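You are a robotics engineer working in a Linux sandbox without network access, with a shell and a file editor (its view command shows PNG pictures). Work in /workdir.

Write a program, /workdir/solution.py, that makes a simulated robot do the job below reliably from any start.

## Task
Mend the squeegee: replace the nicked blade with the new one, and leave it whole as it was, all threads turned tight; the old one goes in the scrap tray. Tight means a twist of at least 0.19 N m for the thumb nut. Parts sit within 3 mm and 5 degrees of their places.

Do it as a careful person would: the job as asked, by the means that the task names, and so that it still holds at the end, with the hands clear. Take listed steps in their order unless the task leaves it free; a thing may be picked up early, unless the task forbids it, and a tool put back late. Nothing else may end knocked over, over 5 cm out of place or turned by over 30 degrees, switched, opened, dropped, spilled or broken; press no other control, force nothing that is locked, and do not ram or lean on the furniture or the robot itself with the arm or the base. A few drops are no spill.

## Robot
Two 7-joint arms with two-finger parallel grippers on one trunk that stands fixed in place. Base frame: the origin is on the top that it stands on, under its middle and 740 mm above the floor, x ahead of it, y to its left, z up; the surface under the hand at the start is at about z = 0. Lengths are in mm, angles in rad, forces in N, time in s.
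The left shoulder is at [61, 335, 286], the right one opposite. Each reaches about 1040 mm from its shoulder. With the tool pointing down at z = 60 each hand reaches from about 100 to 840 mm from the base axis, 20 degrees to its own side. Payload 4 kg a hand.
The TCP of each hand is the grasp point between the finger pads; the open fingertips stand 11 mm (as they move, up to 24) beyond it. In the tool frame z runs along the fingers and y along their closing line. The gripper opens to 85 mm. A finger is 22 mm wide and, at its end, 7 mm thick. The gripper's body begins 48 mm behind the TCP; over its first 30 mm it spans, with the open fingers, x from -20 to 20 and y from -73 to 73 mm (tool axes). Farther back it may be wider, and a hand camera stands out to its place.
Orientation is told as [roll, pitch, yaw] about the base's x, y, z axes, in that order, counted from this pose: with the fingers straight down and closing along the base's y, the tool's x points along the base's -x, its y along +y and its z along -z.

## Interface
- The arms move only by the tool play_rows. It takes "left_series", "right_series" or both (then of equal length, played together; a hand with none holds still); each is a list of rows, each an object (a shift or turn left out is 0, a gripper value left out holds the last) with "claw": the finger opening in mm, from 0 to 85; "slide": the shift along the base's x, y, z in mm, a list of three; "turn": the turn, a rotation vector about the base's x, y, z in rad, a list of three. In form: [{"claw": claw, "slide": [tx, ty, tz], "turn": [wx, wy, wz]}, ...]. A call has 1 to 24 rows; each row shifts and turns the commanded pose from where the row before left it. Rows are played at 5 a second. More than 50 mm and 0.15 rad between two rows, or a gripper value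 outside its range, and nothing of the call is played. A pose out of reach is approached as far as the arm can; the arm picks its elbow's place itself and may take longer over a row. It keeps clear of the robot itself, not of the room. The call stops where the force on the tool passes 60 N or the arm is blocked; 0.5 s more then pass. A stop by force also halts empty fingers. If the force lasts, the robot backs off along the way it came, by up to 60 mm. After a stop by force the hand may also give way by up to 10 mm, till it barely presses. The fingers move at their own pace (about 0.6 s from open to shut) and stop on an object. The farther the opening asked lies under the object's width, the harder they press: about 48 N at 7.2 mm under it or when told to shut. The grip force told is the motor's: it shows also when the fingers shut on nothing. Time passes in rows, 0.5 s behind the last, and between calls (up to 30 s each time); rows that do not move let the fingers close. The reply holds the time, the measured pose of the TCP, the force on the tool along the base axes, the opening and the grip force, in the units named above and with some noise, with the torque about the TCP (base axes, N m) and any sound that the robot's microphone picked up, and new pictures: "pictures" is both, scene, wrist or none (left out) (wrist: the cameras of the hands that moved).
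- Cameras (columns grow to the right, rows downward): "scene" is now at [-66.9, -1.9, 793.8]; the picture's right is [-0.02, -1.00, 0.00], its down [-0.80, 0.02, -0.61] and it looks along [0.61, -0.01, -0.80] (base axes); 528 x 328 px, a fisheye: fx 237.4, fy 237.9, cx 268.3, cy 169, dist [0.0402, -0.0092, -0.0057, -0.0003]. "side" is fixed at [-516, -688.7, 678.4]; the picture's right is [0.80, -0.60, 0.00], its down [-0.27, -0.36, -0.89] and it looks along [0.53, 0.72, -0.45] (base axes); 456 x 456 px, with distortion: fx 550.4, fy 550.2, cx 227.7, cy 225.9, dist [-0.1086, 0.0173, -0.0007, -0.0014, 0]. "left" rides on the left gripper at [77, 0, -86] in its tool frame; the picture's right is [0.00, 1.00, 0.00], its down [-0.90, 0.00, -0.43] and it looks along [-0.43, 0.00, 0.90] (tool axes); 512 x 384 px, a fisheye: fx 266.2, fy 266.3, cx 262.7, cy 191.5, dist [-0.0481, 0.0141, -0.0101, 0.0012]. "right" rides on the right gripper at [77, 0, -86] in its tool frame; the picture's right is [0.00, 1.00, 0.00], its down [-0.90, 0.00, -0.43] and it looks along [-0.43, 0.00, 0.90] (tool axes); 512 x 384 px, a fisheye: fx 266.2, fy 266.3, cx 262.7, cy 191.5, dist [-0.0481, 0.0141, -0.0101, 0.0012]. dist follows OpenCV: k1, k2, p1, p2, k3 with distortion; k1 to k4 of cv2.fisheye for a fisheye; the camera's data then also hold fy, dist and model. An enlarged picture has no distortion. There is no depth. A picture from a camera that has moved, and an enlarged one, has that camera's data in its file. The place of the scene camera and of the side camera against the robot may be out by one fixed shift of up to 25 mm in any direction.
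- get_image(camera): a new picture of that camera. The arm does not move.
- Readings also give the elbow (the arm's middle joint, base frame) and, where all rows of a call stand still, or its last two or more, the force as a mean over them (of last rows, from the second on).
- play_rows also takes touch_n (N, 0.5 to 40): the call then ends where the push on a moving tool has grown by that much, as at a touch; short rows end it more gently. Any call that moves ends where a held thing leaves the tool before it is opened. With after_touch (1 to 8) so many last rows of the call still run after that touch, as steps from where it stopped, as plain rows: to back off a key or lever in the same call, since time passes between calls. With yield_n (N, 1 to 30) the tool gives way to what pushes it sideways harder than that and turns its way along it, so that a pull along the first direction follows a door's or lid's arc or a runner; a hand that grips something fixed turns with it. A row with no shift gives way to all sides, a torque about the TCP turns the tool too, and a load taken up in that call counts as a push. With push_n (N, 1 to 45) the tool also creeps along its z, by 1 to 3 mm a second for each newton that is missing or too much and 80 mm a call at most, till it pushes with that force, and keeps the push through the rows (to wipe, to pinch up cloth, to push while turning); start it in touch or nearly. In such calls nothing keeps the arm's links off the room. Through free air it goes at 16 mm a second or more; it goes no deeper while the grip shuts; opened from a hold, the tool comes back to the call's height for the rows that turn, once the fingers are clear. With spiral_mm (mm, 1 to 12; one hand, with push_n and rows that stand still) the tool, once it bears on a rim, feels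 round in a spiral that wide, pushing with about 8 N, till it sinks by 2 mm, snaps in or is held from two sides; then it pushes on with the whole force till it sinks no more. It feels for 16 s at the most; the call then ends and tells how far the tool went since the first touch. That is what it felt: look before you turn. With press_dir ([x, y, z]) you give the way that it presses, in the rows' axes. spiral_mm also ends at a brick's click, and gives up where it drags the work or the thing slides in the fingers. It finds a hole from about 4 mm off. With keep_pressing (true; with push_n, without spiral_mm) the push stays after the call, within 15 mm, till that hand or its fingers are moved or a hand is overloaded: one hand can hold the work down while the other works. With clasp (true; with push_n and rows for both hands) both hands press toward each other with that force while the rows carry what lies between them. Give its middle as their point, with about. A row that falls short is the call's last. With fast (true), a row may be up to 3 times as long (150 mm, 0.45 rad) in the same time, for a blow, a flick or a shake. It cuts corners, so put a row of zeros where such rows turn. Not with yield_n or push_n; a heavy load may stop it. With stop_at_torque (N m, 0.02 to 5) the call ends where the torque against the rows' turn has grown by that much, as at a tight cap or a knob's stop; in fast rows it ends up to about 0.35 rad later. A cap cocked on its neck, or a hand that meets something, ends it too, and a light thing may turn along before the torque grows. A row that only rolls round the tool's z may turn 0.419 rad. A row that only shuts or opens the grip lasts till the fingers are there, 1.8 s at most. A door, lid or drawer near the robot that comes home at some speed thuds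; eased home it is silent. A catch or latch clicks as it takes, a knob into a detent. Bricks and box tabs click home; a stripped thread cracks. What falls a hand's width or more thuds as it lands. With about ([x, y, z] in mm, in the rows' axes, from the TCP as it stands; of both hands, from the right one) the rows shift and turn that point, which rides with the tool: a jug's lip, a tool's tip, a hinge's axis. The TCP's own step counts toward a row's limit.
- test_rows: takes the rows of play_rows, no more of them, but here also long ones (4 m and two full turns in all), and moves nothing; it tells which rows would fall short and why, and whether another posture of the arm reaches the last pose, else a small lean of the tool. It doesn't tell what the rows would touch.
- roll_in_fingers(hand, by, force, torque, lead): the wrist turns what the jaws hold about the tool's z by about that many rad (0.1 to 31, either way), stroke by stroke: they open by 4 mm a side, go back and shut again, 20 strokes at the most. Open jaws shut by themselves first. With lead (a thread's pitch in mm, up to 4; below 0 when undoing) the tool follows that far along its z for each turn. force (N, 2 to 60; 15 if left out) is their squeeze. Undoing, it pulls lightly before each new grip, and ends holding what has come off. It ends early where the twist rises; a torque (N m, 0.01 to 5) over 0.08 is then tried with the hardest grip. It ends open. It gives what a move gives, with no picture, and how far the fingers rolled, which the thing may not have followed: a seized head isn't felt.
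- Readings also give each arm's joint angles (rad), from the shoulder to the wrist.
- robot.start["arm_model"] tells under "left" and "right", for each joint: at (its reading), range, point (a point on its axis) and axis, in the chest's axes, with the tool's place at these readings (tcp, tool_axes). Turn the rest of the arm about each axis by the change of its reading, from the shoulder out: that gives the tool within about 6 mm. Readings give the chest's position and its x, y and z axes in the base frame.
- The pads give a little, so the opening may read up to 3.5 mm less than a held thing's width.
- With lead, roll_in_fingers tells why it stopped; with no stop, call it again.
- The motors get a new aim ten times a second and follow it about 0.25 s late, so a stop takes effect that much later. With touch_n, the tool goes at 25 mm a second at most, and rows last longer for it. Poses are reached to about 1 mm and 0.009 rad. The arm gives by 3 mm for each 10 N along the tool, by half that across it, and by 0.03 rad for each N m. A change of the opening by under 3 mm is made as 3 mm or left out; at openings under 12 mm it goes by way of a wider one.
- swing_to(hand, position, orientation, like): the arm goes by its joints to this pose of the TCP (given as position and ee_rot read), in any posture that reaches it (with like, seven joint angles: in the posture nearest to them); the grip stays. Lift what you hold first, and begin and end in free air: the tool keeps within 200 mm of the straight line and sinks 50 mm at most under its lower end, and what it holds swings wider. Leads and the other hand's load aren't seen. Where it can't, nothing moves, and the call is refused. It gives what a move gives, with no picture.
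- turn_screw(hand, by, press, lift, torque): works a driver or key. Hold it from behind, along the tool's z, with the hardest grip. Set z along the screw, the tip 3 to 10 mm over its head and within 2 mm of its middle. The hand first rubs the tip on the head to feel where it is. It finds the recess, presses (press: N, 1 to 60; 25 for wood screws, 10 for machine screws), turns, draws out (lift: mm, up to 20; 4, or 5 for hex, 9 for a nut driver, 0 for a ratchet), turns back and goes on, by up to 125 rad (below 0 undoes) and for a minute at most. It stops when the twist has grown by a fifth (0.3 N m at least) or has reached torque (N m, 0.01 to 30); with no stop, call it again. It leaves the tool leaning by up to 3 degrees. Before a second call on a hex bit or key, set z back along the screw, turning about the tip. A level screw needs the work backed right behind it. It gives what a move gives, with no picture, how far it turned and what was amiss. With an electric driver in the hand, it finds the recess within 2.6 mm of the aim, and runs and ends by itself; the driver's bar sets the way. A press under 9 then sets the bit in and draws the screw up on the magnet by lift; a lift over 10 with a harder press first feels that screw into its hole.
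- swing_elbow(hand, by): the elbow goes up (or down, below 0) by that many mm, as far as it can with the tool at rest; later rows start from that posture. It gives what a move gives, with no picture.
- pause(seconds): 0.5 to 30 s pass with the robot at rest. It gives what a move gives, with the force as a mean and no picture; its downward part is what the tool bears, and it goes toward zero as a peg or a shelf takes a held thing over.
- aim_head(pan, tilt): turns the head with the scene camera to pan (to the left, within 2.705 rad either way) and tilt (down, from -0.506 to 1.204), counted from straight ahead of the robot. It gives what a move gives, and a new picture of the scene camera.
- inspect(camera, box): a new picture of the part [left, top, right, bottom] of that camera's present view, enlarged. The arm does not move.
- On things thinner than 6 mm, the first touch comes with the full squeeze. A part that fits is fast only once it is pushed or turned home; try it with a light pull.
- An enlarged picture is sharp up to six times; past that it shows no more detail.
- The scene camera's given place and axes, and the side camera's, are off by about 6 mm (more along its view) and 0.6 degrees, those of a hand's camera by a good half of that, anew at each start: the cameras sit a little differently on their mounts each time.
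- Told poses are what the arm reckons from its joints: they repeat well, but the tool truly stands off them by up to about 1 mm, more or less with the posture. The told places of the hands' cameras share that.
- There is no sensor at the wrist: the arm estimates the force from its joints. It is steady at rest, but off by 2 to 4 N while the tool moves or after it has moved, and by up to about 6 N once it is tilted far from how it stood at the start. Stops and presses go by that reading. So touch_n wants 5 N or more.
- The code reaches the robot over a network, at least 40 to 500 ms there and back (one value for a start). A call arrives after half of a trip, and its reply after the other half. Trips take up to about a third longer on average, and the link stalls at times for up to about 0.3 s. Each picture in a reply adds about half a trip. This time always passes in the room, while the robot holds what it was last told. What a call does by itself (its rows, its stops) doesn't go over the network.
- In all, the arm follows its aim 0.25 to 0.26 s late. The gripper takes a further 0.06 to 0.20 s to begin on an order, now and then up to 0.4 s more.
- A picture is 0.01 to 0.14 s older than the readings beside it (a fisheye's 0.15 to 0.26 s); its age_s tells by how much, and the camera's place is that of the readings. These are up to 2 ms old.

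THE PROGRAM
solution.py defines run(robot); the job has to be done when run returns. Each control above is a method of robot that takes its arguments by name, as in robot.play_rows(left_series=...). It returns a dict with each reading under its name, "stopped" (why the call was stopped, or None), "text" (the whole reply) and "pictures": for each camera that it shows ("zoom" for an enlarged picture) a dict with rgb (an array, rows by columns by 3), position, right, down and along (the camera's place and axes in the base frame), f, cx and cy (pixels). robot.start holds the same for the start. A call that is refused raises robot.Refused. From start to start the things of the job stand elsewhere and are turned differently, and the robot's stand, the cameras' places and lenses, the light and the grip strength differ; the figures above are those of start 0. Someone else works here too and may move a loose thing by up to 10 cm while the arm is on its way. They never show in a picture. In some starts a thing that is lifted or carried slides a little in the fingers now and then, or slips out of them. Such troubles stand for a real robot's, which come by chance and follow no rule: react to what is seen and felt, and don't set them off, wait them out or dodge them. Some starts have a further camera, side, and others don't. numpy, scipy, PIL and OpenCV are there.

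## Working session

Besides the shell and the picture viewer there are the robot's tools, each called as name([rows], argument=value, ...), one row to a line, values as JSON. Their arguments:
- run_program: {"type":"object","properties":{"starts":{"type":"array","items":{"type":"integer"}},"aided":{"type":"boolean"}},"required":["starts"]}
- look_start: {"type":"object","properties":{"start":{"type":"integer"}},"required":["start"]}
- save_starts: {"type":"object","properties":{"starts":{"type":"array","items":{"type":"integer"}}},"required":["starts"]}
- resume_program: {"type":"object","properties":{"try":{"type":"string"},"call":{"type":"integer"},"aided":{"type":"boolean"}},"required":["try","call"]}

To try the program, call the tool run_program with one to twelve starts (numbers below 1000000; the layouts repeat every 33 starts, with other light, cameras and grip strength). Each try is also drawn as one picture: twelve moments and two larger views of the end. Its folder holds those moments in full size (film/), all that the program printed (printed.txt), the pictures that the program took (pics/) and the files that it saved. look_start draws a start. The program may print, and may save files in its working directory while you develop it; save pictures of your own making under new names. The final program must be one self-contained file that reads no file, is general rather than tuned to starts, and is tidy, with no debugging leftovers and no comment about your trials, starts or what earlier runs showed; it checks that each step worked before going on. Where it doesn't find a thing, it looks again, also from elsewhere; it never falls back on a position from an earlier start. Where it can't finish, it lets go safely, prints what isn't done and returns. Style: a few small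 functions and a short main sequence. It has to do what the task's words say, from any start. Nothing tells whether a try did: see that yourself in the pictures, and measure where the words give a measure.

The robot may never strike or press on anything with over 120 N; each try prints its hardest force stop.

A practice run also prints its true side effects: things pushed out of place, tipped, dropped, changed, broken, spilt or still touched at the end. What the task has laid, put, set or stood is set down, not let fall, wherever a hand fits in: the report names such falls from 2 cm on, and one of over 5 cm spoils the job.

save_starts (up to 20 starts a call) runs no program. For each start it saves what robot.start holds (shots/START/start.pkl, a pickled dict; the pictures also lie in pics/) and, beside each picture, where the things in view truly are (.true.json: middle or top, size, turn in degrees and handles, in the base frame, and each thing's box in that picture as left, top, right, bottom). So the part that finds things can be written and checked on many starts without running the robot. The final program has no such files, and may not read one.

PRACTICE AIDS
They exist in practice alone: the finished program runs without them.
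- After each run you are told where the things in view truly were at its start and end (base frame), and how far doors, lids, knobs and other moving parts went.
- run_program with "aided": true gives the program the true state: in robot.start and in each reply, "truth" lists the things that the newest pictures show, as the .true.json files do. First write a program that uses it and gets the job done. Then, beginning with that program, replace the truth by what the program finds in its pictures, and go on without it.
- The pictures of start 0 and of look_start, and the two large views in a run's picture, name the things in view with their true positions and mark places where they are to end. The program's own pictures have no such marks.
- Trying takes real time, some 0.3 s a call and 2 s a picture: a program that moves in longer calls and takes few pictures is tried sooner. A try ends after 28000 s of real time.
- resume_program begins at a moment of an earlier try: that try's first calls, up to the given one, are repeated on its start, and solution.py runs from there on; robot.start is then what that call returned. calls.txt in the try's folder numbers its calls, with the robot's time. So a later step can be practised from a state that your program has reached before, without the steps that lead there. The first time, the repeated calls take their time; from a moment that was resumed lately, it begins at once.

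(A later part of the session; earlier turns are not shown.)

```bash
cd /workdir/dev; wc -l p*.py; cat p1_vision.py
```

```text
  373 p1_vision.py
  188 p2_hand.py
  354 p3_job.py
  286 p3_old.py
   96 p9_debug.py
   31 pr.py
 1328 total
"""Mend a screen-printing squeegee: swap its nicked blade for the new one.

Lengths are in mm and angles in rad; a pose is a 4 x 4 matrix in the base frame.
A part's frame lies in its underside, midway between its two holes, with y along
its length and x toward the back of the handle. A hand's frame lies at the TCP,
with z up toward the wrist, y along the closing line and x toward its camera.
"""
from contextlib import suppress
from dataclasses import dataclass, field
from itertools import product

import cv2
import numpy as np
from scipy.interpolate import interp1d
from scipy.optimize import least_squares
from scipy.spatial.transform import Rotation

STUDS = (-62.0, 62.0)       # where the studs stand along the handle
STUD_TOP = 37.3
LEDGE, BAR_SEAT, NUT_SEAT = 12.0, 21.0, 29.0    # undersides of the mounted parts
THREAD = 6.0                # engaged length; the pitch is 1 mm
TRAY_FLOOR = 4.0
SHOULDER = (61.0, 335.0, 286.0)     # the left one
CARRY = 46.0                # the height of a carried part's underside
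TURNING = 57.0              # the height of the TCP while it turns a nut
HIGH = 340.0                # a height of the TCP that clears everything on the table
TIGHT = 0.24                # N m, as the mean of three noisy readings; the job asks for 0.19
LEANS = (0, -0.15, 0.15, -0.3, 0.3, -0.45, 0.42, -0.6)     # of a hand about its closing line
MIDDLE, CELL = (280.0, 0.0), 4.0                            # of the map of the table
GREEN, GREY, BLACK, WOOD, ORANGE = (-3, -0.2), (-0.15, 0.17), (-0.2, 0.2), (0.17, 3), (0.3, 3)    # log(red / green)
# The freedoms of a fitted pose: x, y, z, roll, pitch, yaw.
FLAT, UPRIGHT, GRIPPED, LOOSE = (1, 1, 0, 0, 0, 1), (1, 1, 1, 0, 0, 0), (1, 1, 1, 1, 0, 1), (1, 1, 1, 1, 1, 1)


class Trouble(Exception):
    """A step did not work out."""


# ---------------------------------------------------------------- geometry

def frame(x=0.0, y=0.0, z=0.0, roll=0.0, pitch=0.0, yaw=0.0):
    pose = np.eye(4)
    pose[:3, :3] = Rotation.from_euler("xyz", [roll, pitch, yaw]).as_matrix()
    pose[:3, 3] = x, y, z
    return pose


def wrap(angle):
    return (angle + np.pi) % (2 * np.pi) - np.pi


def numbers(pose, near_yaw=0.0):
    """x, y, z, roll, pitch and yaw of a pose, with the yaw unwound toward near_yaw."""
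    roll, pitch, yaw = Rotation.from_matrix(pose[:3, :3]).as_euler("xyz")
    return np.array([*pose[:3, 3], roll, pitch, near_yaw + wrap(yaw - near_yaw)])


def apply(pose, points):
    return np.asarray(points, float) @ pose[:3, :3].T + pose[:3, 3]


def relative(origin, pose):
    return np.linalg.inv(origin) @ pose


def level(pose, z):
    """The pose laid flat at height z."""
    return frame(*pose[:2, 3], z, yaw=numbers(pose)[5])


def raised(pose, by):
    return frame(z=by) @ pose


def distance(pose, other):
    return np.linalg.norm(pose[:3, 3] - other[:3, 3])


def first(items):
    return items[0]


def unit(vectors):
    return vectors / (np.linalg.norm(vectors, axis=-1, keepdims=True) + 1e-12)


# ---------------------------------------------------------------- the parts
# An outline samples upright walls: x, y, outward normal, foot z, top z, edge radius.

def wall(start, end, foot, top, radius=0.0):
    along = np.subtract(end, start)
    points = np.linspace(start, end, int(np.hypot(*along) / 6) + 12)[1:-1]
    return np.array([[*p, *unit(along[::-1] * [1, -1]), foot, top, radius] for p in points])


def box(front, back, half, foot, top):
    corners = [(front, -half), (back, -half), (back, half), (front, half)]
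    return np.vstack([wall(corners[i - 1], corners[i], foot, top) for i in range(4)])


def ring(y, radius, foot, top, count=24):
    angles = np.linspace(0, 2 * np.pi, count, endpoint=False)
    return np.array([[radius * c, y + radius * s, c, s, foot, top, 0]
                     for c, s in zip(np.cos(angles), np.sin(angles))])


@dataclass(eq=False)
class Part:
    name: str
    front: float
    back: float
    length: float
    height: float
    colour: tuple
    walls: np.ndarray
    free: tuple
    seat: np.ndarray = None     # its place on the handle
    pose: np.ndarray = None     # where it was last seen or put
    load: list = field(default_factory=list)    # what is mounted on it, from the bottom up

    @property
    def width(self):
        return self.back - self.front

    @property
    def round(self):
        return self.width == self.length

    @property
    def middle(self):
        return frame((self.front + self.back) / 2)

    @property
    def half_turn(self):
        return frame(self.front + self.back, yaw=np.pi)

    @property
    def face(self):
        """The uppermost plate of its load, or the part itself."""
        return [self, *(part for part in self.load if not part.round)][-1]

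    @property
    def outline(self):
        outline = self.walls
        for part in self.load:
            x, y, z = part.seat[:3, 3]
            uncovered = ~part.covers(outline[:, :2] - (x, y), 1)
            outline = np.vstack([outline[uncovered], part.walls + (x, y, 0, 0, z, z, 0)])
        return outline

    def covers(self, points, margin):
        """Which points, given in the part's frame, lie over or under it."""
        x, y = points[..., 0], points[..., 1]
        return (x > self.front - margin) & (x < self.back + margin) & (abs(y) < self.length / 2 + margin)


def plate(name, front, height, colour, seat):
    foot = height if colour == GREY else 0     # bright metal mirrors its ground: only its top edges show
    walls = [box(front, 15, 110, foot, height), *(ring(y, 3.7, height, height) for y in STUDS)]
    return Part(name, front, 15, 220, height, colour, np.vstack(walls), LOOSE, frame(z=seat))


def thumb_nut(name, stud):
    return Part(name, -13, 13, 26, 15, BLACK, ring(0, 12.7, 5.9, 15.1, 97), UPRIGHT, frame(0, stud, NUT_SEAT))


def wooden_handle():
    walls = [wall((70.5, -104), (70.5, 104), 16.8, 16.8, 15.5), wall((-19.2, 110), (-19.2, -110), 1, 11),
             wall((42, -110.4), (72, -110.4), 2, 29), wall((72, 110.4), (42, 110.4), 2, 29),
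             wall((-19, -110.4), (15, -110.4), 1, 11), wall((15, 110.4), (-19, 110.4), 1, 11),
             *(ring(y, 2.6, LEDGE, 36.5) for y in STUDS)]
    return Part("handle", -19, 85, 220, 15, WOOD, np.vstack(walls), FLAT)


def scrap_tray():
    return Part("scrap tray", -55, 55, 264, 30, GREY, box(-54.5, 54.5, 132, 30, 30), FLAT)


# ---------------------------------------------------------------- seeing

class View:
    """A picture with its camera, and with the hand that carries the camera, if any."""

    def __init__(self, picture, mount=np.eye(4), hand=None, gap=0.0):
        self.picture, self.mount, self.hand, self.gap = picture, mount, hand, gap
        self.screens = []       # parts that hide what is under them
        self.fisheye = picture.get("model") == "fisheye"
        self.blur = 0.7 if self.fisheye else 1.5
        self.image = np.log(cv2.GaussianBlur(np.float32(picture["rgb"]), (0, 0), self.blur) + 20)

    @property
    def eye(self):
        told = np.column_stack([self.picture[name] for name in ("right", "down", "along", "position")])
        return np.vstack([told, (0, 0, 0, 1)]) @ self.mount

    def project(self, points, remount=np.eye(4)):
        camera = self.picture
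        x, y, z = np.moveaxis(apply(np.linalg.inv(self.eye @ remount), points), -1, 0)
        scale = 1 / np.maximum(z, 1)
        if self.fisheye:
            off_axis = np.hypot(x, y) + 1e-9
            angle = np.arctan2(off_axis, z).clip(max=1.5)
            scale = angle * np.polyval([*camera["dist"][::-1], 1], angle ** 2) / off_axis
        return np.stack([camera["cx"] + camera["f"] * x * scale,
                         camera["cy"] + camera.get("fy", camera["f"]) * y * scale], -1)

    def shows(self, points):
        """Which points lie in the picture and are not hidden by the gripper."""
        pixels = self.project(points)
        shown = ((pixels > 2) & (pixels < np.array(self.image.shape[1::-1]) - 3)).all(-1)
        shown &= unit(points - self.eye[:3, 3]) @ self.eye[:3, 2] > 0.5
        for screen in self.screens:
            eye, spots = (apply(np.linalg.inv(screen.pose), each) for each in (self.eye[:3, 3], points))
            for z in (0, screen.height):
                crossings = eye + (spots - eye) * (z - eye[2]) / (spots - eye)[..., 2:]
                shown &= ~screen.covers(crossings, 1.5) | (spots[..., 2] > z + 2)
        if self.hand is None:
            return shown
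        eye = relative(self.hand, self.eye)[:3, 3]
        rays = apply(np.linalg.inv(self.hand), points) - eye
        for face in (12, -12):
            share = (face - eye[0]) / np.minimum(rays[..., 0], -1e-6)
            y, z = abs(eye[1] + share * rays[..., 1]), eye[2] + share * rays[..., 2]
            finger = (y > self.gap / 2 - 1) & (z > -25) & ((y < self.gap / 2 + 14) | (z > 5))
            shown &= ~((share < 1) & (finger | (z > 44)))
        return shown

    def sample(self, pixels):
        return cv2.remap(self.image, np.float32(pixels), None, cv2.INTER_LINEAR,
                         borderMode=cv2.BORDER_REPLICATE)

    def from_above(self, centre, half, z, cell):
        """The plane at height z as a map (axis 0 is x): its points, colours and what of it is shown."""
        steps = np.arange(-(half // cell), half // cell + 1) * cell
        points = np.stack(np.meshgrid(centre[0] + steps, centre[1] + steps, z, indexing="ij"), -1)[:, :, 0]
        in_reach = (points[..., 0] > 50) & (points[..., 0] < 620)
        return points, self.sample(self.project(points)), self.shows(points) & in_reach


def silhouette(outline, eye):
    """Where the walls end as seen from eye: the points, and the ways along and outward at each."""
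    facing = ((eye[:2] - outline[:, :2]) * outline[:, 2:4]).sum(1) > outline[:, 6]
    points = np.c_[outline[:, :2], np.where(facing, outline[:, 4], outline[:, 5])]
    along = outline[:, [3, 2, 2]] * (-1, 1, 0)
    outward = unit(np.cross(along, eye - points))
    return points + outward * outline[:, 6:], along, outward


def find_edges(view, outline, pose, reach):
    """Seek a clear edge within reach of each point of the outline that the view shows.

    Gives the points that have one, the normals of the planes through those edges and the eye
    (in the camera's frame), and how many points are shown.
    """
    points, along, outward = silhouette(outline, relative(pose, view.eye)[:3, 3])
    shown = view.shows(apply(pose, points))
    offsets = np.arange(-reach, reach + 0.01, 0.05)
    pixels = view.project(apply(pose, points[:, None] + outward[:, None] * offsets[:, None]))
    profiles = cv2.GaussianBlur(np.exp(view.sample(pixels)), (9, 1), 2)
    slopes = np.gradient(profiles, axis=1) / profiles.mean((1, 2), keepdims=True)
    contrast = np.linalg.norm(slopes - 0.5 * slopes.mean(-1, keepdims=True), axis=-1)
    contrast *= view.blur / (np.linalg.norm(np.gradient(pixels, axis=1), axis=-1) + 1e-6)
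    peaks = (contrast >= cv2.dilate(contrast, np.ones((1, 3)))) & (contrast > 0.012)
    best = (contrast * peaks * np.exp(-(offsets / reach) ** 2)).argmax(1)
    to_camera = relative(view.eye, pose)
    rays = apply(to_camera, points + outward * offsets[best, None])
    normals = unit(np.cross(along @ to_camera[:3, :3].T, rays))
    found = shown & peaks.any(1)
    return points[found], normals[found], shown.sum()


def misfits(view, edges, pose, remount=np.eye(4)):
    points, normals, _ = edges
    return (apply(relative(view.eye @ remount, pose), points) * normals).sum(1)


def agreement(view, outline, pose):
    """The share of the outline that lies on edges of the picture."""
    edges = find_edges(view, outline, pose, 2)
    tolerance = max(0.5, 0.7 * distance(view.eye, pose) / view.picture["f"])
    return (abs(misfits(view, edges, pose)) < tolerance).sum() / max(edges[2], len(outline) / 4)


def fit(views, outline, pose, free=FLAT, reaches=(6, 3, 1.5), calibrate=False):
    """Fit an outline to the views: its pose and its agreement. With calibrate, correct their mounts too."""
    scale = np.tile([1, 1, 1, 0.01, 0.01, 0.01], 2) * np.r_[free, [calibrate] * 6]

    def residuals(change, soft):
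        shift, remount = (frame(*half) for half in (change * scale).reshape(2, 6))
        gaps = np.concatenate([misfits(*pair, pose @ shift, remount) for pair in pairs])
        return np.r_[change / 20, soft * np.sign(gaps) * np.sqrt(np.log1p((gaps / soft) ** 2))]

    for reach in reaches:
        pairs = [(view, find_edges(view, outline, pose, reach)) for view in views]
        change = least_squares(residuals, np.zeros(12), args=(reach / 5,), xtol=1e-3).x * scale
        pose = pose @ frame(*change[:6])
        for view in views:
            view.mount = view.mount @ frame(*change[6:])
    return pose, np.mean([agreement(view, outline, pose) for view in views])


def confirm(view, part, free=FLAT):
    """Refine the pose of a part that should be about where it is thought to be."""
    pose, agreed = fit([view], part.outline, part.pose, np.minimum(part.free, free))
    if agreed < 0.5:
        raise Trouble(f"the {part.name} is not where it should be")
    part.pose = pose


def tint(image, colour):
    redness = image[..., 0] - image[..., 1]
    return (redness > colour[0]) & (redness < colour[1])


def oblong_scores(view, part, centre, half, z, cell):
    """For each yaw, a map turned by it of how well an oblong part fits there, by its edges and its colour."""
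    _, image, shown = view.from_above(centre, half, z + part.height, cell)
    shown = cv2.erode(np.uint8(shown), np.ones((3, 3)))
    slopes = np.stack(np.gradient(image, axis=(0, 1)), -1) * shown[..., None, None]
    tinted = np.float32(tint(image, part.colour) * shown)
    wide, long, mid = round(part.width / 2 / cell), round(part.length / 2 / cell), len(image) // 2
    for yaw in np.radians(np.arange(-90, 90, 2.0)):
        axes = frame(yaw=yaw)[:2, :2]
        across, along = np.moveaxis(np.linalg.norm(slopes @ np.float32(axes), axis=2), -1, 0)
        turn = cv2.getRotationMatrix2D((mid, mid), -np.degrees(yaw), 1)
        layers = cv2.warpAffine(cv2.merge([across - along, along - across, tinted]), turn, tinted.shape)
        edges = layers[..., :2].clip(0)
        edges = cv2.dilate(edges / (edges + 0.06), np.ones((2, 2)))
        sides, ends = cv2.blur(edges[..., 0], (2 * long, 1)), cv2.blur(edges[..., 1], (1, 2 * wide))
        score = np.roll(sides, wide, 0) * np.roll(sides, -wide, 0)
        score *= (np.roll(ends, long, 1) + np.roll(ends, -long, 1)) / 2
        yield yaw, np.cbrt(score) * cv2.blur(layers[..., 2], (2 * long - 1, 2 * wide - 1))


def disc_scores(view, part, centre, half, z, cell):
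    """The same for a black round part, for which one yaw is enough."""
    points, image, shown = view.from_above(centre, half, z + 0.7 * part.height, cell)
    light = cv2.GaussianBlur(image.max(-1), (0, 0), 0.8) * shown

    def around(radius):
        steps = np.round(ring(0, radius / cell, 0, 0, 12)[:, :2]).astype(int)
        return np.sort([np.roll(light, step, (0, 1)) for step in steps], axis=0)

    darker = around(part.width / 2 + 7)[2] - around(part.width / 2 - 4)[-2]
    score = np.tanh(2 * darker) * cv2.erode(np.uint8(shown & tint(image, part.colour)), np.ones((5, 5)))
    yield 0.0, score * (1 - np.linalg.norm(points[..., :2] - centre, axis=-1) / 700)


def spot(views, part, centre, half, cell=2.5):
    """The likeliest places of a part around centre, the best first: scores and poses, either way round.

    All views have to agree, which rules out what is well above the table, such as a printed picture.
    """
    face, scores, found = part.face, disc_scores if part.round else oblong_scores, []
    rise = face.seat[2, 3] if part.load else 0
    for z in (0,) if part.free == FLAT else (0, 13, 28):
        peaks = []
        for (yaw, score), *others in zip(*(scores(view, face, centre, half, z + rise, cell) for view in views)):
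            score = np.min([score, *(cv2.dilate(other, np.ones((5, 5))) for _, other in others)], axis=0)
            offset = (np.array(np.unravel_index(score.argmax(), score.shape)) - len(score) // 2) * cell
            peaks.append((score.max(), frame(*centre, z, yaw=yaw) @ frame(*offset) @ np.linalg.inv(face.middle)))
        found.append(max(peaks, key=first))
    return sorted(found, key=first, reverse=True)


def clutter(image):
    """Where a map of the table shows anything but its bare top."""
    slope = np.linalg.norm(np.gradient(image.mean(-1), axis=(0, 1)), axis=0)
    quarter = len(image) * 3 // 8
    unlike = image - np.median(image[quarter:-quarter, quarter:-quarter], axis=(0, 1))
    marked = (slope > 0.035) | (np.ptp(unlike, axis=-1) > 0.15)
    patches = cv2.connectedComponents(np.uint8(marked))[1]
    return marked & (np.bincount(patches.ravel())[patches] > 8)
```

```bash
cd /workdir/dev; cat p2_hand.py
```

```text
# ---------------------------------------------------------------- the hands

def fingertip(gap):
    """How far the fingertips stand beyond the TCP at this opening."""
    return np.sqrt(57.15 ** 2 - (gap / 2 - 6.2) ** 2) - 33.15


class Hand:
    """One arm with its gripper and its camera."""

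    def __init__(self, robot, side):
        self.robot, self.side, self.reply = robot, side, robot.start
        self.sign = 1 if side == "left" else -1
        self.shoulder = np.multiply(SHOULDER, (1, self.sign, 1))
        self.rest = frame(340, 740 * self.sign, HIGH, yaw=self.sign)
        self.aim = self.pose            # the commanded pose, which is steadier than the measured one
        self.mount = None               # the correction of the camera's place, once it is measured
        self.held = self.grip = None    # the part in the fingers, and the hand's pose on it

    def read(self, name):
        return self.reply[f"{self.side}_{name}"]

    @property
    def pose(self):
        return frame(*self.read("position"), *self.read("ee_rot")) @ frame(yaw=np.pi)

    def wrist(self, pose):
        """From the shoulder to the wrist."""
        return apply(pose, (0, 0, 310)) - self.shoulder

    def bearing(self, pose):
        """The yaw at which the last joint is in the middle of its range."""
        return np.arctan2(*self.wrist(pose)[1::-1])

    def yaw(self, pose):
        return numbers(pose, self.bearing(pose))[5]

    def into_reach(self, pose, margin=0):
        """The pose shifted level so that the wrist is neither too near the shoulder nor too far."""
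        *outward, height = self.wrist(pose)
        near, far = np.sqrt((np.array([250 + margin, 722 - margin]) ** 2 - height ** 2).clip(190 ** 2))
        radius = np.hypot(*outward)
        return frame(*np.multiply(outward, radius.clip(near, far) / radius - 1)) @ pose

    def strain(self, pose):
        """How awkward a pose is; somewhere between 1 and 2 it gets out of reach."""
        twist = self.yaw(pose) - self.bearing(pose)
        from_other_arm = np.hypot(*pose[:2, 3] - self.shoulder[:2] * (1, -1))
        return distance(self.into_reach(pose, 45), pose) / 40 + max(0, 135 - from_other_arm) / 3 + (twist / 3) ** 6

    def rows(self, start, pose, step, turn):
        """Rows from start to pose, straight as far as the reach allows, and the numbers of their end."""
        stations = np.linspace(start, numbers(pose, self.bearing(pose)), 30)
        for station in stations[1:-1]:
            station[:3] = self.into_reach(frame(*station))[:3, 3]
        lengths = np.linalg.norm(np.diff(stations, axis=0).reshape(-1, 2, 3), axis=2)
        progress = np.r_[0, np.cumsum((lengths / (step, turn)).max(1) + 1e-6)]
        marks = np.linspace(0, progress[-1], int(progress[-1]) + 2)
        poses = [frame(*station) for station in interp1d(progress, stations, axis=0)(marks)]
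        return [{"slide": list(b[:3, 3] - a[:3, 3]),
                 "turn": list(Rotation.from_matrix(b[:3, :3] @ a[:3, :3].T).as_rotvec())}
                for a, b in zip(poses, poses[1:])], stations[-1]

    @property
    def place(self):
        """The numbers of the aim, with the yaw unwound as the last joint is."""
        return numbers(self.aim, self.bearing(self.aim) - self.sign * self.read("joint angles")[6])

    def track(self, rows):
        """Move the aim along with the rows; where the hand has not followed, the aim is at the hand."""
        for row in rows:
            self.aim[:3, 3] += row.get("slide", 0)
            self.aim[:3, :3] = Rotation.from_rotvec(row.get("turn", (0, 0, 0))).as_matrix() @ self.aim[:3, :3]
        lag = numbers(self.pose, self.place[5]) - self.place
        self.aim = frame(*self.place + lag * np.where(abs(lag) > np.repeat([2, 0.02], 3), 1, 0.25))

    def play(self, rows, **options):
        """Play any number of rows; tells why they were stopped, if they were."""
        for some in (rows[i:i + 24] for i in range(0, len(rows), 24)):
            self.reply = self.robot.play_rows(**{f"{self.side}_series": some}, **options)
            self.track(some)
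            if self.held and not -3.5 < self.read("finger_gap") - self.held.width < 1.8:
                part, self.held = self.held, None
                part.pose = level(self.pose @ np.linalg.inv(self.grip), 0)
                raise Trouble(f"the {part.name} is not in the fingers")
            if self.reply["stopped"]:
                return self.reply["stopped"]

    def go(self, pose, step=45, claw=None, within=6):
        """Move through free air."""
        rows, _ = self.rows(self.place, pose, step, 0.14)
        if claw is not None:
            rows[0]["claw"] = claw
        stopped = self.play(rows)
        if stopped or distance(self.pose, pose) > within:
            raise Trouble(f"the {self.side} hand did not get there: {stopped or 'out of reach'}")

    def feel(self, pose):
        """Move slowly until a touch; tells how far above the pose that was."""
        self.play(self.rows(self.place, pose, 2.2, 0.05)[0], touch_n=7)
        return self.pose[2, 3] - pose[2, 3]

    def reaches(self, *poses):
        """Whether the arm can pass through these poses without meeting the robot itself."""
        rows, place = [], self.place
        for pose in poses:
            leg, place = self.rows(place, pose, 110, 0.8)
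            rows += leg
        try:
            return "every row is in reach" in self.robot.test_rows(**{f"{self.side}_series": rows})["text"]
        except self.robot.Refused:
            return False

    def look(self):
        """A picture at rest. A held part is measured in it, since it may have slid."""
        self.reply = self.robot.pause(seconds=0.5)
        picture = self.robot.get_image(camera=self.side)["pictures"][self.side]
        view = View(picture, np.eye(4) if self.mount is None else self.mount, self.pose, self.read("finger_gap"))
        if part := self.held:
            part.pose = self.pose @ np.linalg.inv(self.grip)
            confirm(view, part, FLAT if part.round else GRIPPED)
            self.grip, view.screens = relative(part.pose, self.pose), [part]
        return view

    def look_down(self, pose, height, yaw=0.0, aside=0.0):
        """Open the fingers and take a picture from above the pose, or from as near as the arm gets."""
        above = frame(*pose[:2, 3], height)
        stance = self.into_reach(above @ frame(yaw=self.bearing(above) + yaw) @ frame(-15, aside), 15)
        self.cross(above)
        self.go(stance, claw=85, within=np.inf)
        return self.look()

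    def rise(self, to=110):
        if self.pose[2, 3] < to - 25:
            self.go(raised(self.aim, to - self.aim[2, 3]), 20, within=np.inf)

    def cross(self, pose):
        """Head for a far pose in a high arc round the shoulder, wide enough for the elbow to keep its posture."""
        here, there = level(self.aim, HIGH), level(pose, HIGH)
        bearings = np.linspace(self.bearing(here), self.bearing(there), 5)
        if np.ptp(bearings) > 0.7 and distance(here, there) > 250:
            self.rise(HIGH)
            for bearing in bearings[1:-1]:
                self.go(frame(*self.shoulder[:2], HIGH, yaw=bearing) @ frame(380), within=np.inf)

    def grasp(self, part, grip):
        """Check from close above that the part still lies there, and shut the fingers on it."""
        self.cross(part.pose)
        self.go(raised(part.pose @ grip, 55), claw=part.width + 10)
        confirm(self.look(), part)
        self.go(raised(part.pose @ grip, 20), 15)
        if self.feel(part.pose @ grip) > part.height / 2:
            raise Trouble(f"something is in the fingers' way at the {part.name}")
        self.held, self.grip = part, relative(part.pose, self.pose)
        self.play([{"claw": part.width - 15}, {}])

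    def lower(self, goal):
        """Bring the held part down on the goal; tells how far above it the part has landed."""
        self.go(level(goal, CARRY) @ self.grip, 15)
        return self.feel(raised(goal @ self.grip, -5)) - 5

    def lift(self):
        underside = (self.aim @ np.linalg.inv(self.grip))[2, 3]
        self.go(raised(self.aim, max(CARRY - underside, 3)), 4)

    def release(self):
        part, self.held = self.held, None
        part.pose = self.pose @ np.linalg.inv(self.grip)
        self.play([{"claw": part.width + 10}])
        self.rise()

    def let_go(self):
        """Open the fingers while taking back any push, so that they do not spring down."""
        self.play([{"claw": min(85, self.read("finger_gap") + 11), "slide": [0, 0, 4]}, {}, {}])

    def park(self):
        """Go to rest at the side, and bring the elbow back to its plain posture."""
        self.rise(HIGH)
        self.cross(self.rest)
        self.go(self.rest, within=np.inf)
        if abs(self.read("joint angles")[2]) > 1:
            told = numbers(self.rest @ frame(yaw=np.pi)).tolist()
            with suppress(self.robot.Refused):
                self.reply = self.robot.swing_to(hand=self.side, position=told[:3], orientation=told[3:],
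                                                 like=[-self.sign, 0.3, 0, 1.4, 0, 1.4, 0])
                self.aim = self.pose
```

```bash
cd /workdir/dev; cat p3_job.py
```

```text
# ---------------------------------------------------------------- the work

class Bench:
    """The hands and the things on the table. One hand works while the other rests."""

    def __init__(self, robot):
        self.robot = robot
        self.hands = [Hand(robot, "left"), Hand(robot, "right")]
        self.hand = self.hands[0]
        self.handle, self.tray = wooden_handle(), scrap_tray()
        self.old_blade = plate("nicked blade", -41, 9, ORANGE, LEDGE)
        self.new_blade = plate("new blade", -41, 9, GREEN, LEDGE)
        self.bar = plate("clamp bar", -15, 8, GREY, BAR_SEAT)
        self.nuts = [thumb_nut("first nut", STUDS[0]), thumb_nut("second nut", STUDS[1])]
        self.handle.load = [self.old_blade, self.bar, *self.nuts]
        self.parts = [self.new_blade, *self.handle.load]
        self.table = self.clutter = self.obstacles = None
        self.setbacks = 0       # in the present step

    def use(self, hand):
        if hand is not self.hand:
            self.hand.park()
            self.hand = hand
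        return hand

    def effort(self, hand, *poses):
        """How awkward the poses are for a hand. The one at work is preferred, unless it keeps failing."""
        preferred = self.hand if self.setbacks < 2 else self.hands[self.setbacks % 2]
        return max(hand.strain(pose) for pose in poses) + 0.15 * (hand is not preferred)

    def hand_for(self, pose):
        low = frame(*pose[:2, 3], TURNING)
        return min(self.hands, key=lambda hand: self.effort(hand, low @ frame(yaw=hand.bearing(low))))

    # ------------------------------------------------------------ finding

    def overview(self):
        self.hand.park()
        return View(self.robot.aim_head(pan=0, tilt=1.15)["pictures"]["scene"])

    def look_for(self, part, *stance):
        view = self.hand.look_down(*stance)
        view.screens = [other for other in self.parts if other is not part and other not in part.load]
        return view

    def lookouts(self, part):
        """Where to look for a part: at its last place, where the head sees it, then all over the table."""
        yield part.pose
        yield spot([self.overview()], part, MIDDLE, 720, CELL)[0][1]
        grid = [frame(x, y) for x in (180, 360) for y in (-480, -240, 0, 240, 480)]
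        yield from sorted(grid, key=lambda place: distance(place, part.pose))

    def sightings(self, part, hand):
        """Measure the part as if it had not moved, then wherever something like it is spotted."""
        if self.table is not None:
            self.use(self.hand_for(part.pose))
            yield self.measure(part, part.pose)
        for place in self.lookouts(part):
            x, y = place[:2, 3]
            self.use(hand or self.hand_for(place))
            views = [self.look_for(part, frame(np.clip(x, 200, 400) + step, y + step), HIGH) for step in (60, -60)]
            for score, pose in spot(views, part, (x, y), part.length / 2 + 140):
                sure = np.interp(pose[0, 3], (330, 400), (0.25, 0.47))      # more so at the back, among tall things
                yield self.measure(part, pose) if score > sure else (0,)

    def measure(self, part, guess):
        """Fit the part to close views, which also calibrate a new camera: agreement, pose and mount."""
        calibrate = self.hand.mount is None
        stances = [(-2.2, -50), (-0.8, 0), (0.8, 0), (2.2, 50)] if calibrate else [(-0.8, 0), (0.8, 0)]
        views = [self.look_for(part, guess @ part.face.middle, 90 + part.length / 4, *each) for each in stances]
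        fits = []
        for free in {tuple(np.minimum(part.free, GRIPPED)), part.free}:
            for way in (guess, guess @ part.face.half_turn):
                pose, agreed = fit(views, part.outline, way, free, (12, 8, 5, 3, 1.5), calibrate)
                plain = 0.02 * pose[:3, 0] @ part.pose[:3, 0] * (not calibrate) - 0.12 * (free == LOOSE)
                fits.append((agreed + plain, pose, views[0].mount))
        return max(fits, key=first)

    def locate(self, part, hand=None):
        """Find the part's pose. The longer the search, the less the best sighting has to agree."""
        best = (0,)
        for count, sighting in enumerate(self.sightings(part, hand)):
            best = max(best, sighting, key=first)
            if best[0] > max(0.77 - 0.05 * count, 0.55):
                _, pose, mount = best
                part.pose = pose if pose[2, 2] < np.cos(0.02) else level(pose, pose[2, 3])
                for each in part.load:
                    each.pose = part.pose @ each.seat
                if self.hand.mount is None:
                    self.hand.mount = mount
                return
        raise Trouble(f"the {part.name} is nowhere to be seen")

    def find(self, part):
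        """Locate a part; tells whether it sits on the studs."""
        if part in self.handle.load:
            self.locate(self.handle)
            self.handle.load.remove(part)
        self.locate(part)
        x, y, z = relative(self.handle.pose @ part.seat, part.pose)[:3, 3]
        if np.hypot(x, y) < 3 and z < (THREAD + 1.6 if part.round else 4):
            self.handle.load.append(part)
        return part in self.handle.load

    def survey(self):
        """Find the things, calibrate the hands' cameras and map the bare table."""
        for hand in self.hands:
            hand.park()
        head, things = self.overview(), (self.handle, self.tray, self.new_blade)
        for part in things:
            part.pose = spot([head], part, MIDDLE, 720, CELL)[0][1]
        glimpses = np.array([(part.pose @ part.face.middle)[:3, 3] for part in things])
        for hand in self.hands:
            self.locate(self.handle, hand)
        self.locate(self.tray)
        self.locate(self.new_blade)
        errors = glimpses - [(part.pose @ part.face.middle)[:3, 3] for part in things]
        points, image, _ = head.from_above(MIDDLE, 640, 0, CELL)
        self.table = points - np.median(errors, axis=0).clip(-35, 35) * (1, 1, 0)
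        self.clutter = clutter(image) | (np.linalg.norm(abs(self.table[..., :2]) - SHOULDER[:2], axis=-1) < 110)
        self.obstacles = self.clutter & ~np.any([self.under(part, 50) for part in things], axis=0)
        return True

    def under(self, part, margin):
        return part.covers(apply(np.linalg.inv(part.pose), self.table), margin)

    def clearance(self, marked, points):
        """How far the points are from what is marked in a map of the table."""
        cells = np.round((points - self.table[0, 0]) / CELL).astype(int).clip(0, len(marked) - 1)
        return cv2.distanceTransform(np.uint8(~marked), cv2.DIST_L2, 5)[cells[..., 0], cells[..., 1]] * CELL

    def free_places(self, part):
        """Poses on the bare table with room for the part and a clear way there, the handiest first."""
        others = [other for other in (self.tray, *self.parts) if other is not part and other not in self.handle.load]
        taken = np.any([self.clutter, self.under(self.handle, 27), *(self.under(other, 5) for other in others)], axis=0)
        x, y, _ = (middles := self.table[::4, ::4].reshape(-1, 3)).T
        in_front = apply(self.handle.pose @ part.seat, (-90, 0, 0))
        remote = np.linalg.norm(middles - in_front, axis=-1) + abs(y) / 2 + 10 * abs(x - x.clip(140, 440))
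        spine, places = np.outer(np.linspace(-0.5, 0.5, 9), (0, part.length - part.width, 0)), []
        for turn in (0,) if part.round else np.linspace(-1.5, 1.5, 11):
            heading = frame(yaw=numbers(self.handle.pose if part.round else part.pose)[5] + turn)
            ways = np.linspace(apply(part.pose @ part.middle, spine), middles[:, None] + apply(heading, spine), 16)
            room = self.clearance(taken, ways[-1]).min(-1) - part.width / 2
            berth = self.clearance(self.obstacles, ways).min(-1) - part.width / 2
            cost = remote + 50 * abs(turn) + 15 * (40 - room).clip(0) + 10 * (25 - berth).clip(0).sum(0)
            places += [(cost[i], frame(*middles[i]) @ heading) for i in cost.argsort()[:40] if room[i] > 15]
        places.sort(key=first)
        good = [pose for cost, pose in places if cost < places[0][0] + 300 * (1 + self.setbacks)]
        return [pose @ np.linalg.inv(part.middle) for pose in good[::len(good) // 50 + 1]]

    # ------------------------------------------------------------ carrying

    def grips(self, part):
        """The hand's poses on the part, each with how odd it is. Setbacks shift them, in case of an obstacle."""
        for along, yaw, lean in product((0,) if part.round else (0, -35, 35, -75, 75), (-np.pi / 2, np.pi / 2), LEANS):
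            place = part.middle @ frame(y=along, yaw=self.setbacks * part.round)
            grip = place @ frame(z=1.5 + 11 * abs(np.sin(lean)), pitch=lean, yaw=yaw) @ frame(z=fingertip(part.width))
            yield abs(lean) + abs(along - 40 * np.sin(2.1 * self.setbacks)) / 70, grip

    def plans(self, part, goals):
        """The ways to carry the part to one of the goals, each with its cost: hand, grip and goal."""
        for hand in self.hands:
            for oddness, grip in self.grips(part):
                pick = part.pose @ grip
                for rank, goal in enumerate(goals if hand.strain(pick) < 2 else ()):
                    effort, turn = self.effort(hand, pick, goal @ grip), hand.yaw(goal @ grip) - hand.yaw(pick)
                    if effort < 2:
                        yield effort + oddness + rank / 50 + turn ** 2 / 8, hand, grip, goal

    def take(self, part, goals):
        """Pick the part up with a grip that serves one of the goals too; gives that goal, or None."""
        plans = sorted(self.plans(part, goals), key=first)
        while plans:
            _, hand, grip, goal = plans[0]
            way = [level(part.pose, CARRY), part.pose, level(part.pose, CARRY), level(goal, CARRY), goal]
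            if self.use(hand).reaches(*(pose @ grip for pose in way)):
                hand.grasp(part, grip)
                self.lift_off(part)
                return goal
            plans = [plan for plan in plans if plan[2] is not grip or distance(plan[3], goal) > 100]

    def lift_off(self, part):
        """Lift the grasped part; where the handle comes up with a nut, put both back."""
        hand, handle = self.hand, self.handle
        start, screwed = hand.aim.copy(), part.round and part in handle.load
        handle.load = [other for other in handle.load if other is not part]
        hand.lift()
        if screwed and fit([hand.look()], handle.outline, handle.pose, GRIPPED)[0][2, 3] > 5:
            hand.feel(start)
            hand.release()
            handle.load.append(part)
            raise Trouble(f"the {part.name} has not come off")

    def set_down(self, goal, tolerance=4):
        """Release the held part once it goes right down on the goal; till then measure it anew and try round about."""
        hand, name = self.hand, self.hand.held.name
        for x, y in ((0, 0), (0, 0), (1.3, 0), (0, 1.3), (-1.3, 0), (0, -1.3)):
            if hand.lower(goal @ frame(x, y)) < tolerance:
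                return hand.release()
            hand.lift()
            hand.look()
        raise Trouble(f"the {name} does not go down to its place")

    def set_aside(self, part):
        goal = self.take(part, self.free_places(part))
        if goal is None:
            raise Trouble(f"the {part.name} is out of reach")
        self.set_down(goal)

    def bring(self, part, host, seats):
        """Put the part on one of its seats on the host; where no one grip serves, only put it handier."""
        goal = self.take(part, [host.pose @ seat for seat in seats])
        if goal is None:
            return self.set_aside(part)
        seat, hand, tolerance = relative(host.pose, goal), self.hand, 4
        if part.round:      # a nut that misses its stud lands only 2.3 mm too high, so gauge the height on the bar
            tolerance = hand.lower(host.pose @ frame(0, seat[1, 3] / 2, NUT_SEAT)) + 0.8
            hand.lift()
        if host is self.handle:
            hand.go(hand.into_reach(level(host.pose, CARRY) @ frame(-40) @ hand.grip, 10), 15, within=np.inf)
            confirm(hand.look(), host)
        self.set_down(host.pose @ seat, tolerance)

    # ------------------------------------------------------------ screwing

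    def swing_room(self, nut):
        """The widest swing of the hand round a nut that keeps clear of the robot: its middle and its width."""
        over = frame(*nut.pose[:2, 3], TURNING)
        for width, shift in product((4.4, 3.2, 2.0, 1.0), (0, -0.4, 0.4, -1, 1, -1.6, 1.6)):
            middle = over @ frame(yaw=self.hand.bearing(over) + shift)
            swing = [middle @ frame(yaw=yaw) for yaw in np.linspace(-0.5, 0.5, 12) * (width + 0.4)]
            if abs(shift) + width / 2 < 2.7 and self.hand.reaches(*swing):
                return middle, width
        raise Trouble(f"there is no room to turn the {nut.name}")

    def straddle(self, nut, stance):
        """Bring the fingers down round a nut on its stud, and feel that it is there."""
        hand = self.hand
        hand.go(raised(stance, 22), claw=36)
        if hand.feel(stance) > 3 or hand.play([{"claw": 20}]) or not 22 < hand.read("finger_gap") < 29:
            raise Trouble(f"the fingers do not get hold of the {nut.name}")

    def run_nut(self, nut, turns):
        """Turn a nut stroke by stroke, pressing down so that the squeegee does not turn along."""
        hand, (middle, width) = self.hand, self.swing_room(nut)
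        strokes = int(abs(turns) * 2 * np.pi / width) + 1
        sweep = turns * 2 * np.pi / strokes
        stance = middle @ frame(yaw=-sweep / 2)
        rows = [{"claw": 10}, *[{"turn": [0, 0, sweep / 11]}] * 11,
                {"claw": 36}, *[{"turn": [0, 0, -sweep / 11]}] * 11]
        self.straddle(nut, stance)
        for _ in range(strokes):
            if hand.play(rows, push_n=11, stop_at_torque=0.9) or hand.read("finger_gap") < 30:
                raise Trouble(f"the hand was stopped while turning the {nut.name}")
            if distance(hand.pose, stance) > 1.5:
                hand.go(stance)
        hand.rise()

    def twist_tight(self, nut):
        """Give the nut short turns with the hardest grip till it resists; tells the torque that they took."""
        hand, (middle, _), torques = self.hand, self.swing_room(nut), [0, 0, 0]
        self.straddle(nut, middle)
        while len(torques) < 40 and np.mean(torques[-3:]) < TIGHT:
            hand.play([{"claw": 10}, {}, *[{"turn": [0, 0, -0.21]}] * 2], push_n=11)
            loaded = hand.read("wrist_torque")[2]
            hand.let_go()
            torques.append(loaded - hand.read("wrist_torque")[2])
            hand.go(middle @ frame(yaw=len(torques) % 5 * 0.16))    # a new hold on the knurl each time
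        hand.rise()
        return np.mean(torques[-3:])

    # ------------------------------------------------------------ the steps
    # Each looks how things stand, does what comes next, and tells whether its aim is reached.

    def take_off(self, part):
        if self.find(part) and part.round:
            engaged = NUT_SEAT + THREAD - part.pose[2, 3]
            self.run_nut(part, np.clip(engaged + 1, 0, THREAD) + 0.7)
            self.locate(part)
            if part.pose[2, 3] < NUT_SEAT + THREAD - 1.2:
                raise Trouble(f"the {part.name} is still on its thread")
        self.set_aside(part)
        return True

    def scrap(self, part):
        self.find(part)
        self.locate(self.tray)
        corners = apply(relative(self.tray.pose, part.pose), [*product((part.front, part.back), (-110, 110), (0,))])
        if self.tray.covers(corners, 3).all() and corners[:, 2].max() < TRAY_FLOOR + 8:
            return True
        seat = raised(np.linalg.inv(part.middle), TRAY_FLOOR)
        self.bring(part, self.tray, [seat, seat @ part.half_turn])
        return False

    def mount(self, part):
        if self.find(part):
            return True
        self.locate(self.handle)
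        self.bring(part, self.handle, [raised(part.seat, THREAD * part.round)])
        return False

    def tighten(self, nut):
        if not self.mount(nut):
            return False
        free_turns = min(nut.pose[2, 3] - NUT_SEAT - 1, THREAD - 0.4)
        if free_turns > 0.3:
            self.run_nut(nut, -free_turns)
        torque = self.twist_tight(nut)
        print(f"The {nut.name} resists with {torque:.2f} N m.")
        return torque >= TIGHT and self.find(nut) and nut.pose[2, 3] < NUT_SEAT + 1.5

    def recover(self):
        """Empty the hand without dropping anything, and take it out of the way."""
        hand, troubles = self.hand, (Trouble, self.robot.Refused)
        with suppress(*troubles):
            if hand.held:
                hand.lift()
                hand.held.pose = hand.pose @ np.linalg.inv(hand.grip)
                places = [place for place in self.free_places(hand.held) if hand.strain(place @ hand.grip) < 1]
                hand.lower([*places, level(hand.held.pose, 0)][0])
        with suppress(*troubles):
            if hand.held:
                hand.feel(level(hand.pose @ np.linalg.inv(hand.grip), -2) @ hand.grip)
                hand.release()
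            hand.let_go()
            hand.park()

    def achieve(self, step, *parts):
        self.setbacks = 0
        for _ in range(10):
            try:
                if step(*parts):
                    return True
            except (Trouble, self.robot.Refused) as trouble:
                print(f"Setback: {trouble}.")
                self.setbacks += 1
                self.recover()
        return False


def run(robot):
    bench = Bench(robot)
    steps = [(bench.survey,),
             *((bench.take_off, part) for part in (*bench.nuts, bench.bar)),
             (bench.scrap, bench.old_blade),
             *((bench.mount, part) for part in (bench.new_blade, bench.bar)),
             *((bench.tighten, nut) for nut in bench.nuts)]
    while steps and bench.achieve(*steps[0]):
        steps.pop(0)
    bench.recover()
    for step, *parts in steps:
        print("Not done:", step.__name__.replace("_", " "), *(part.name for part in parts))
```

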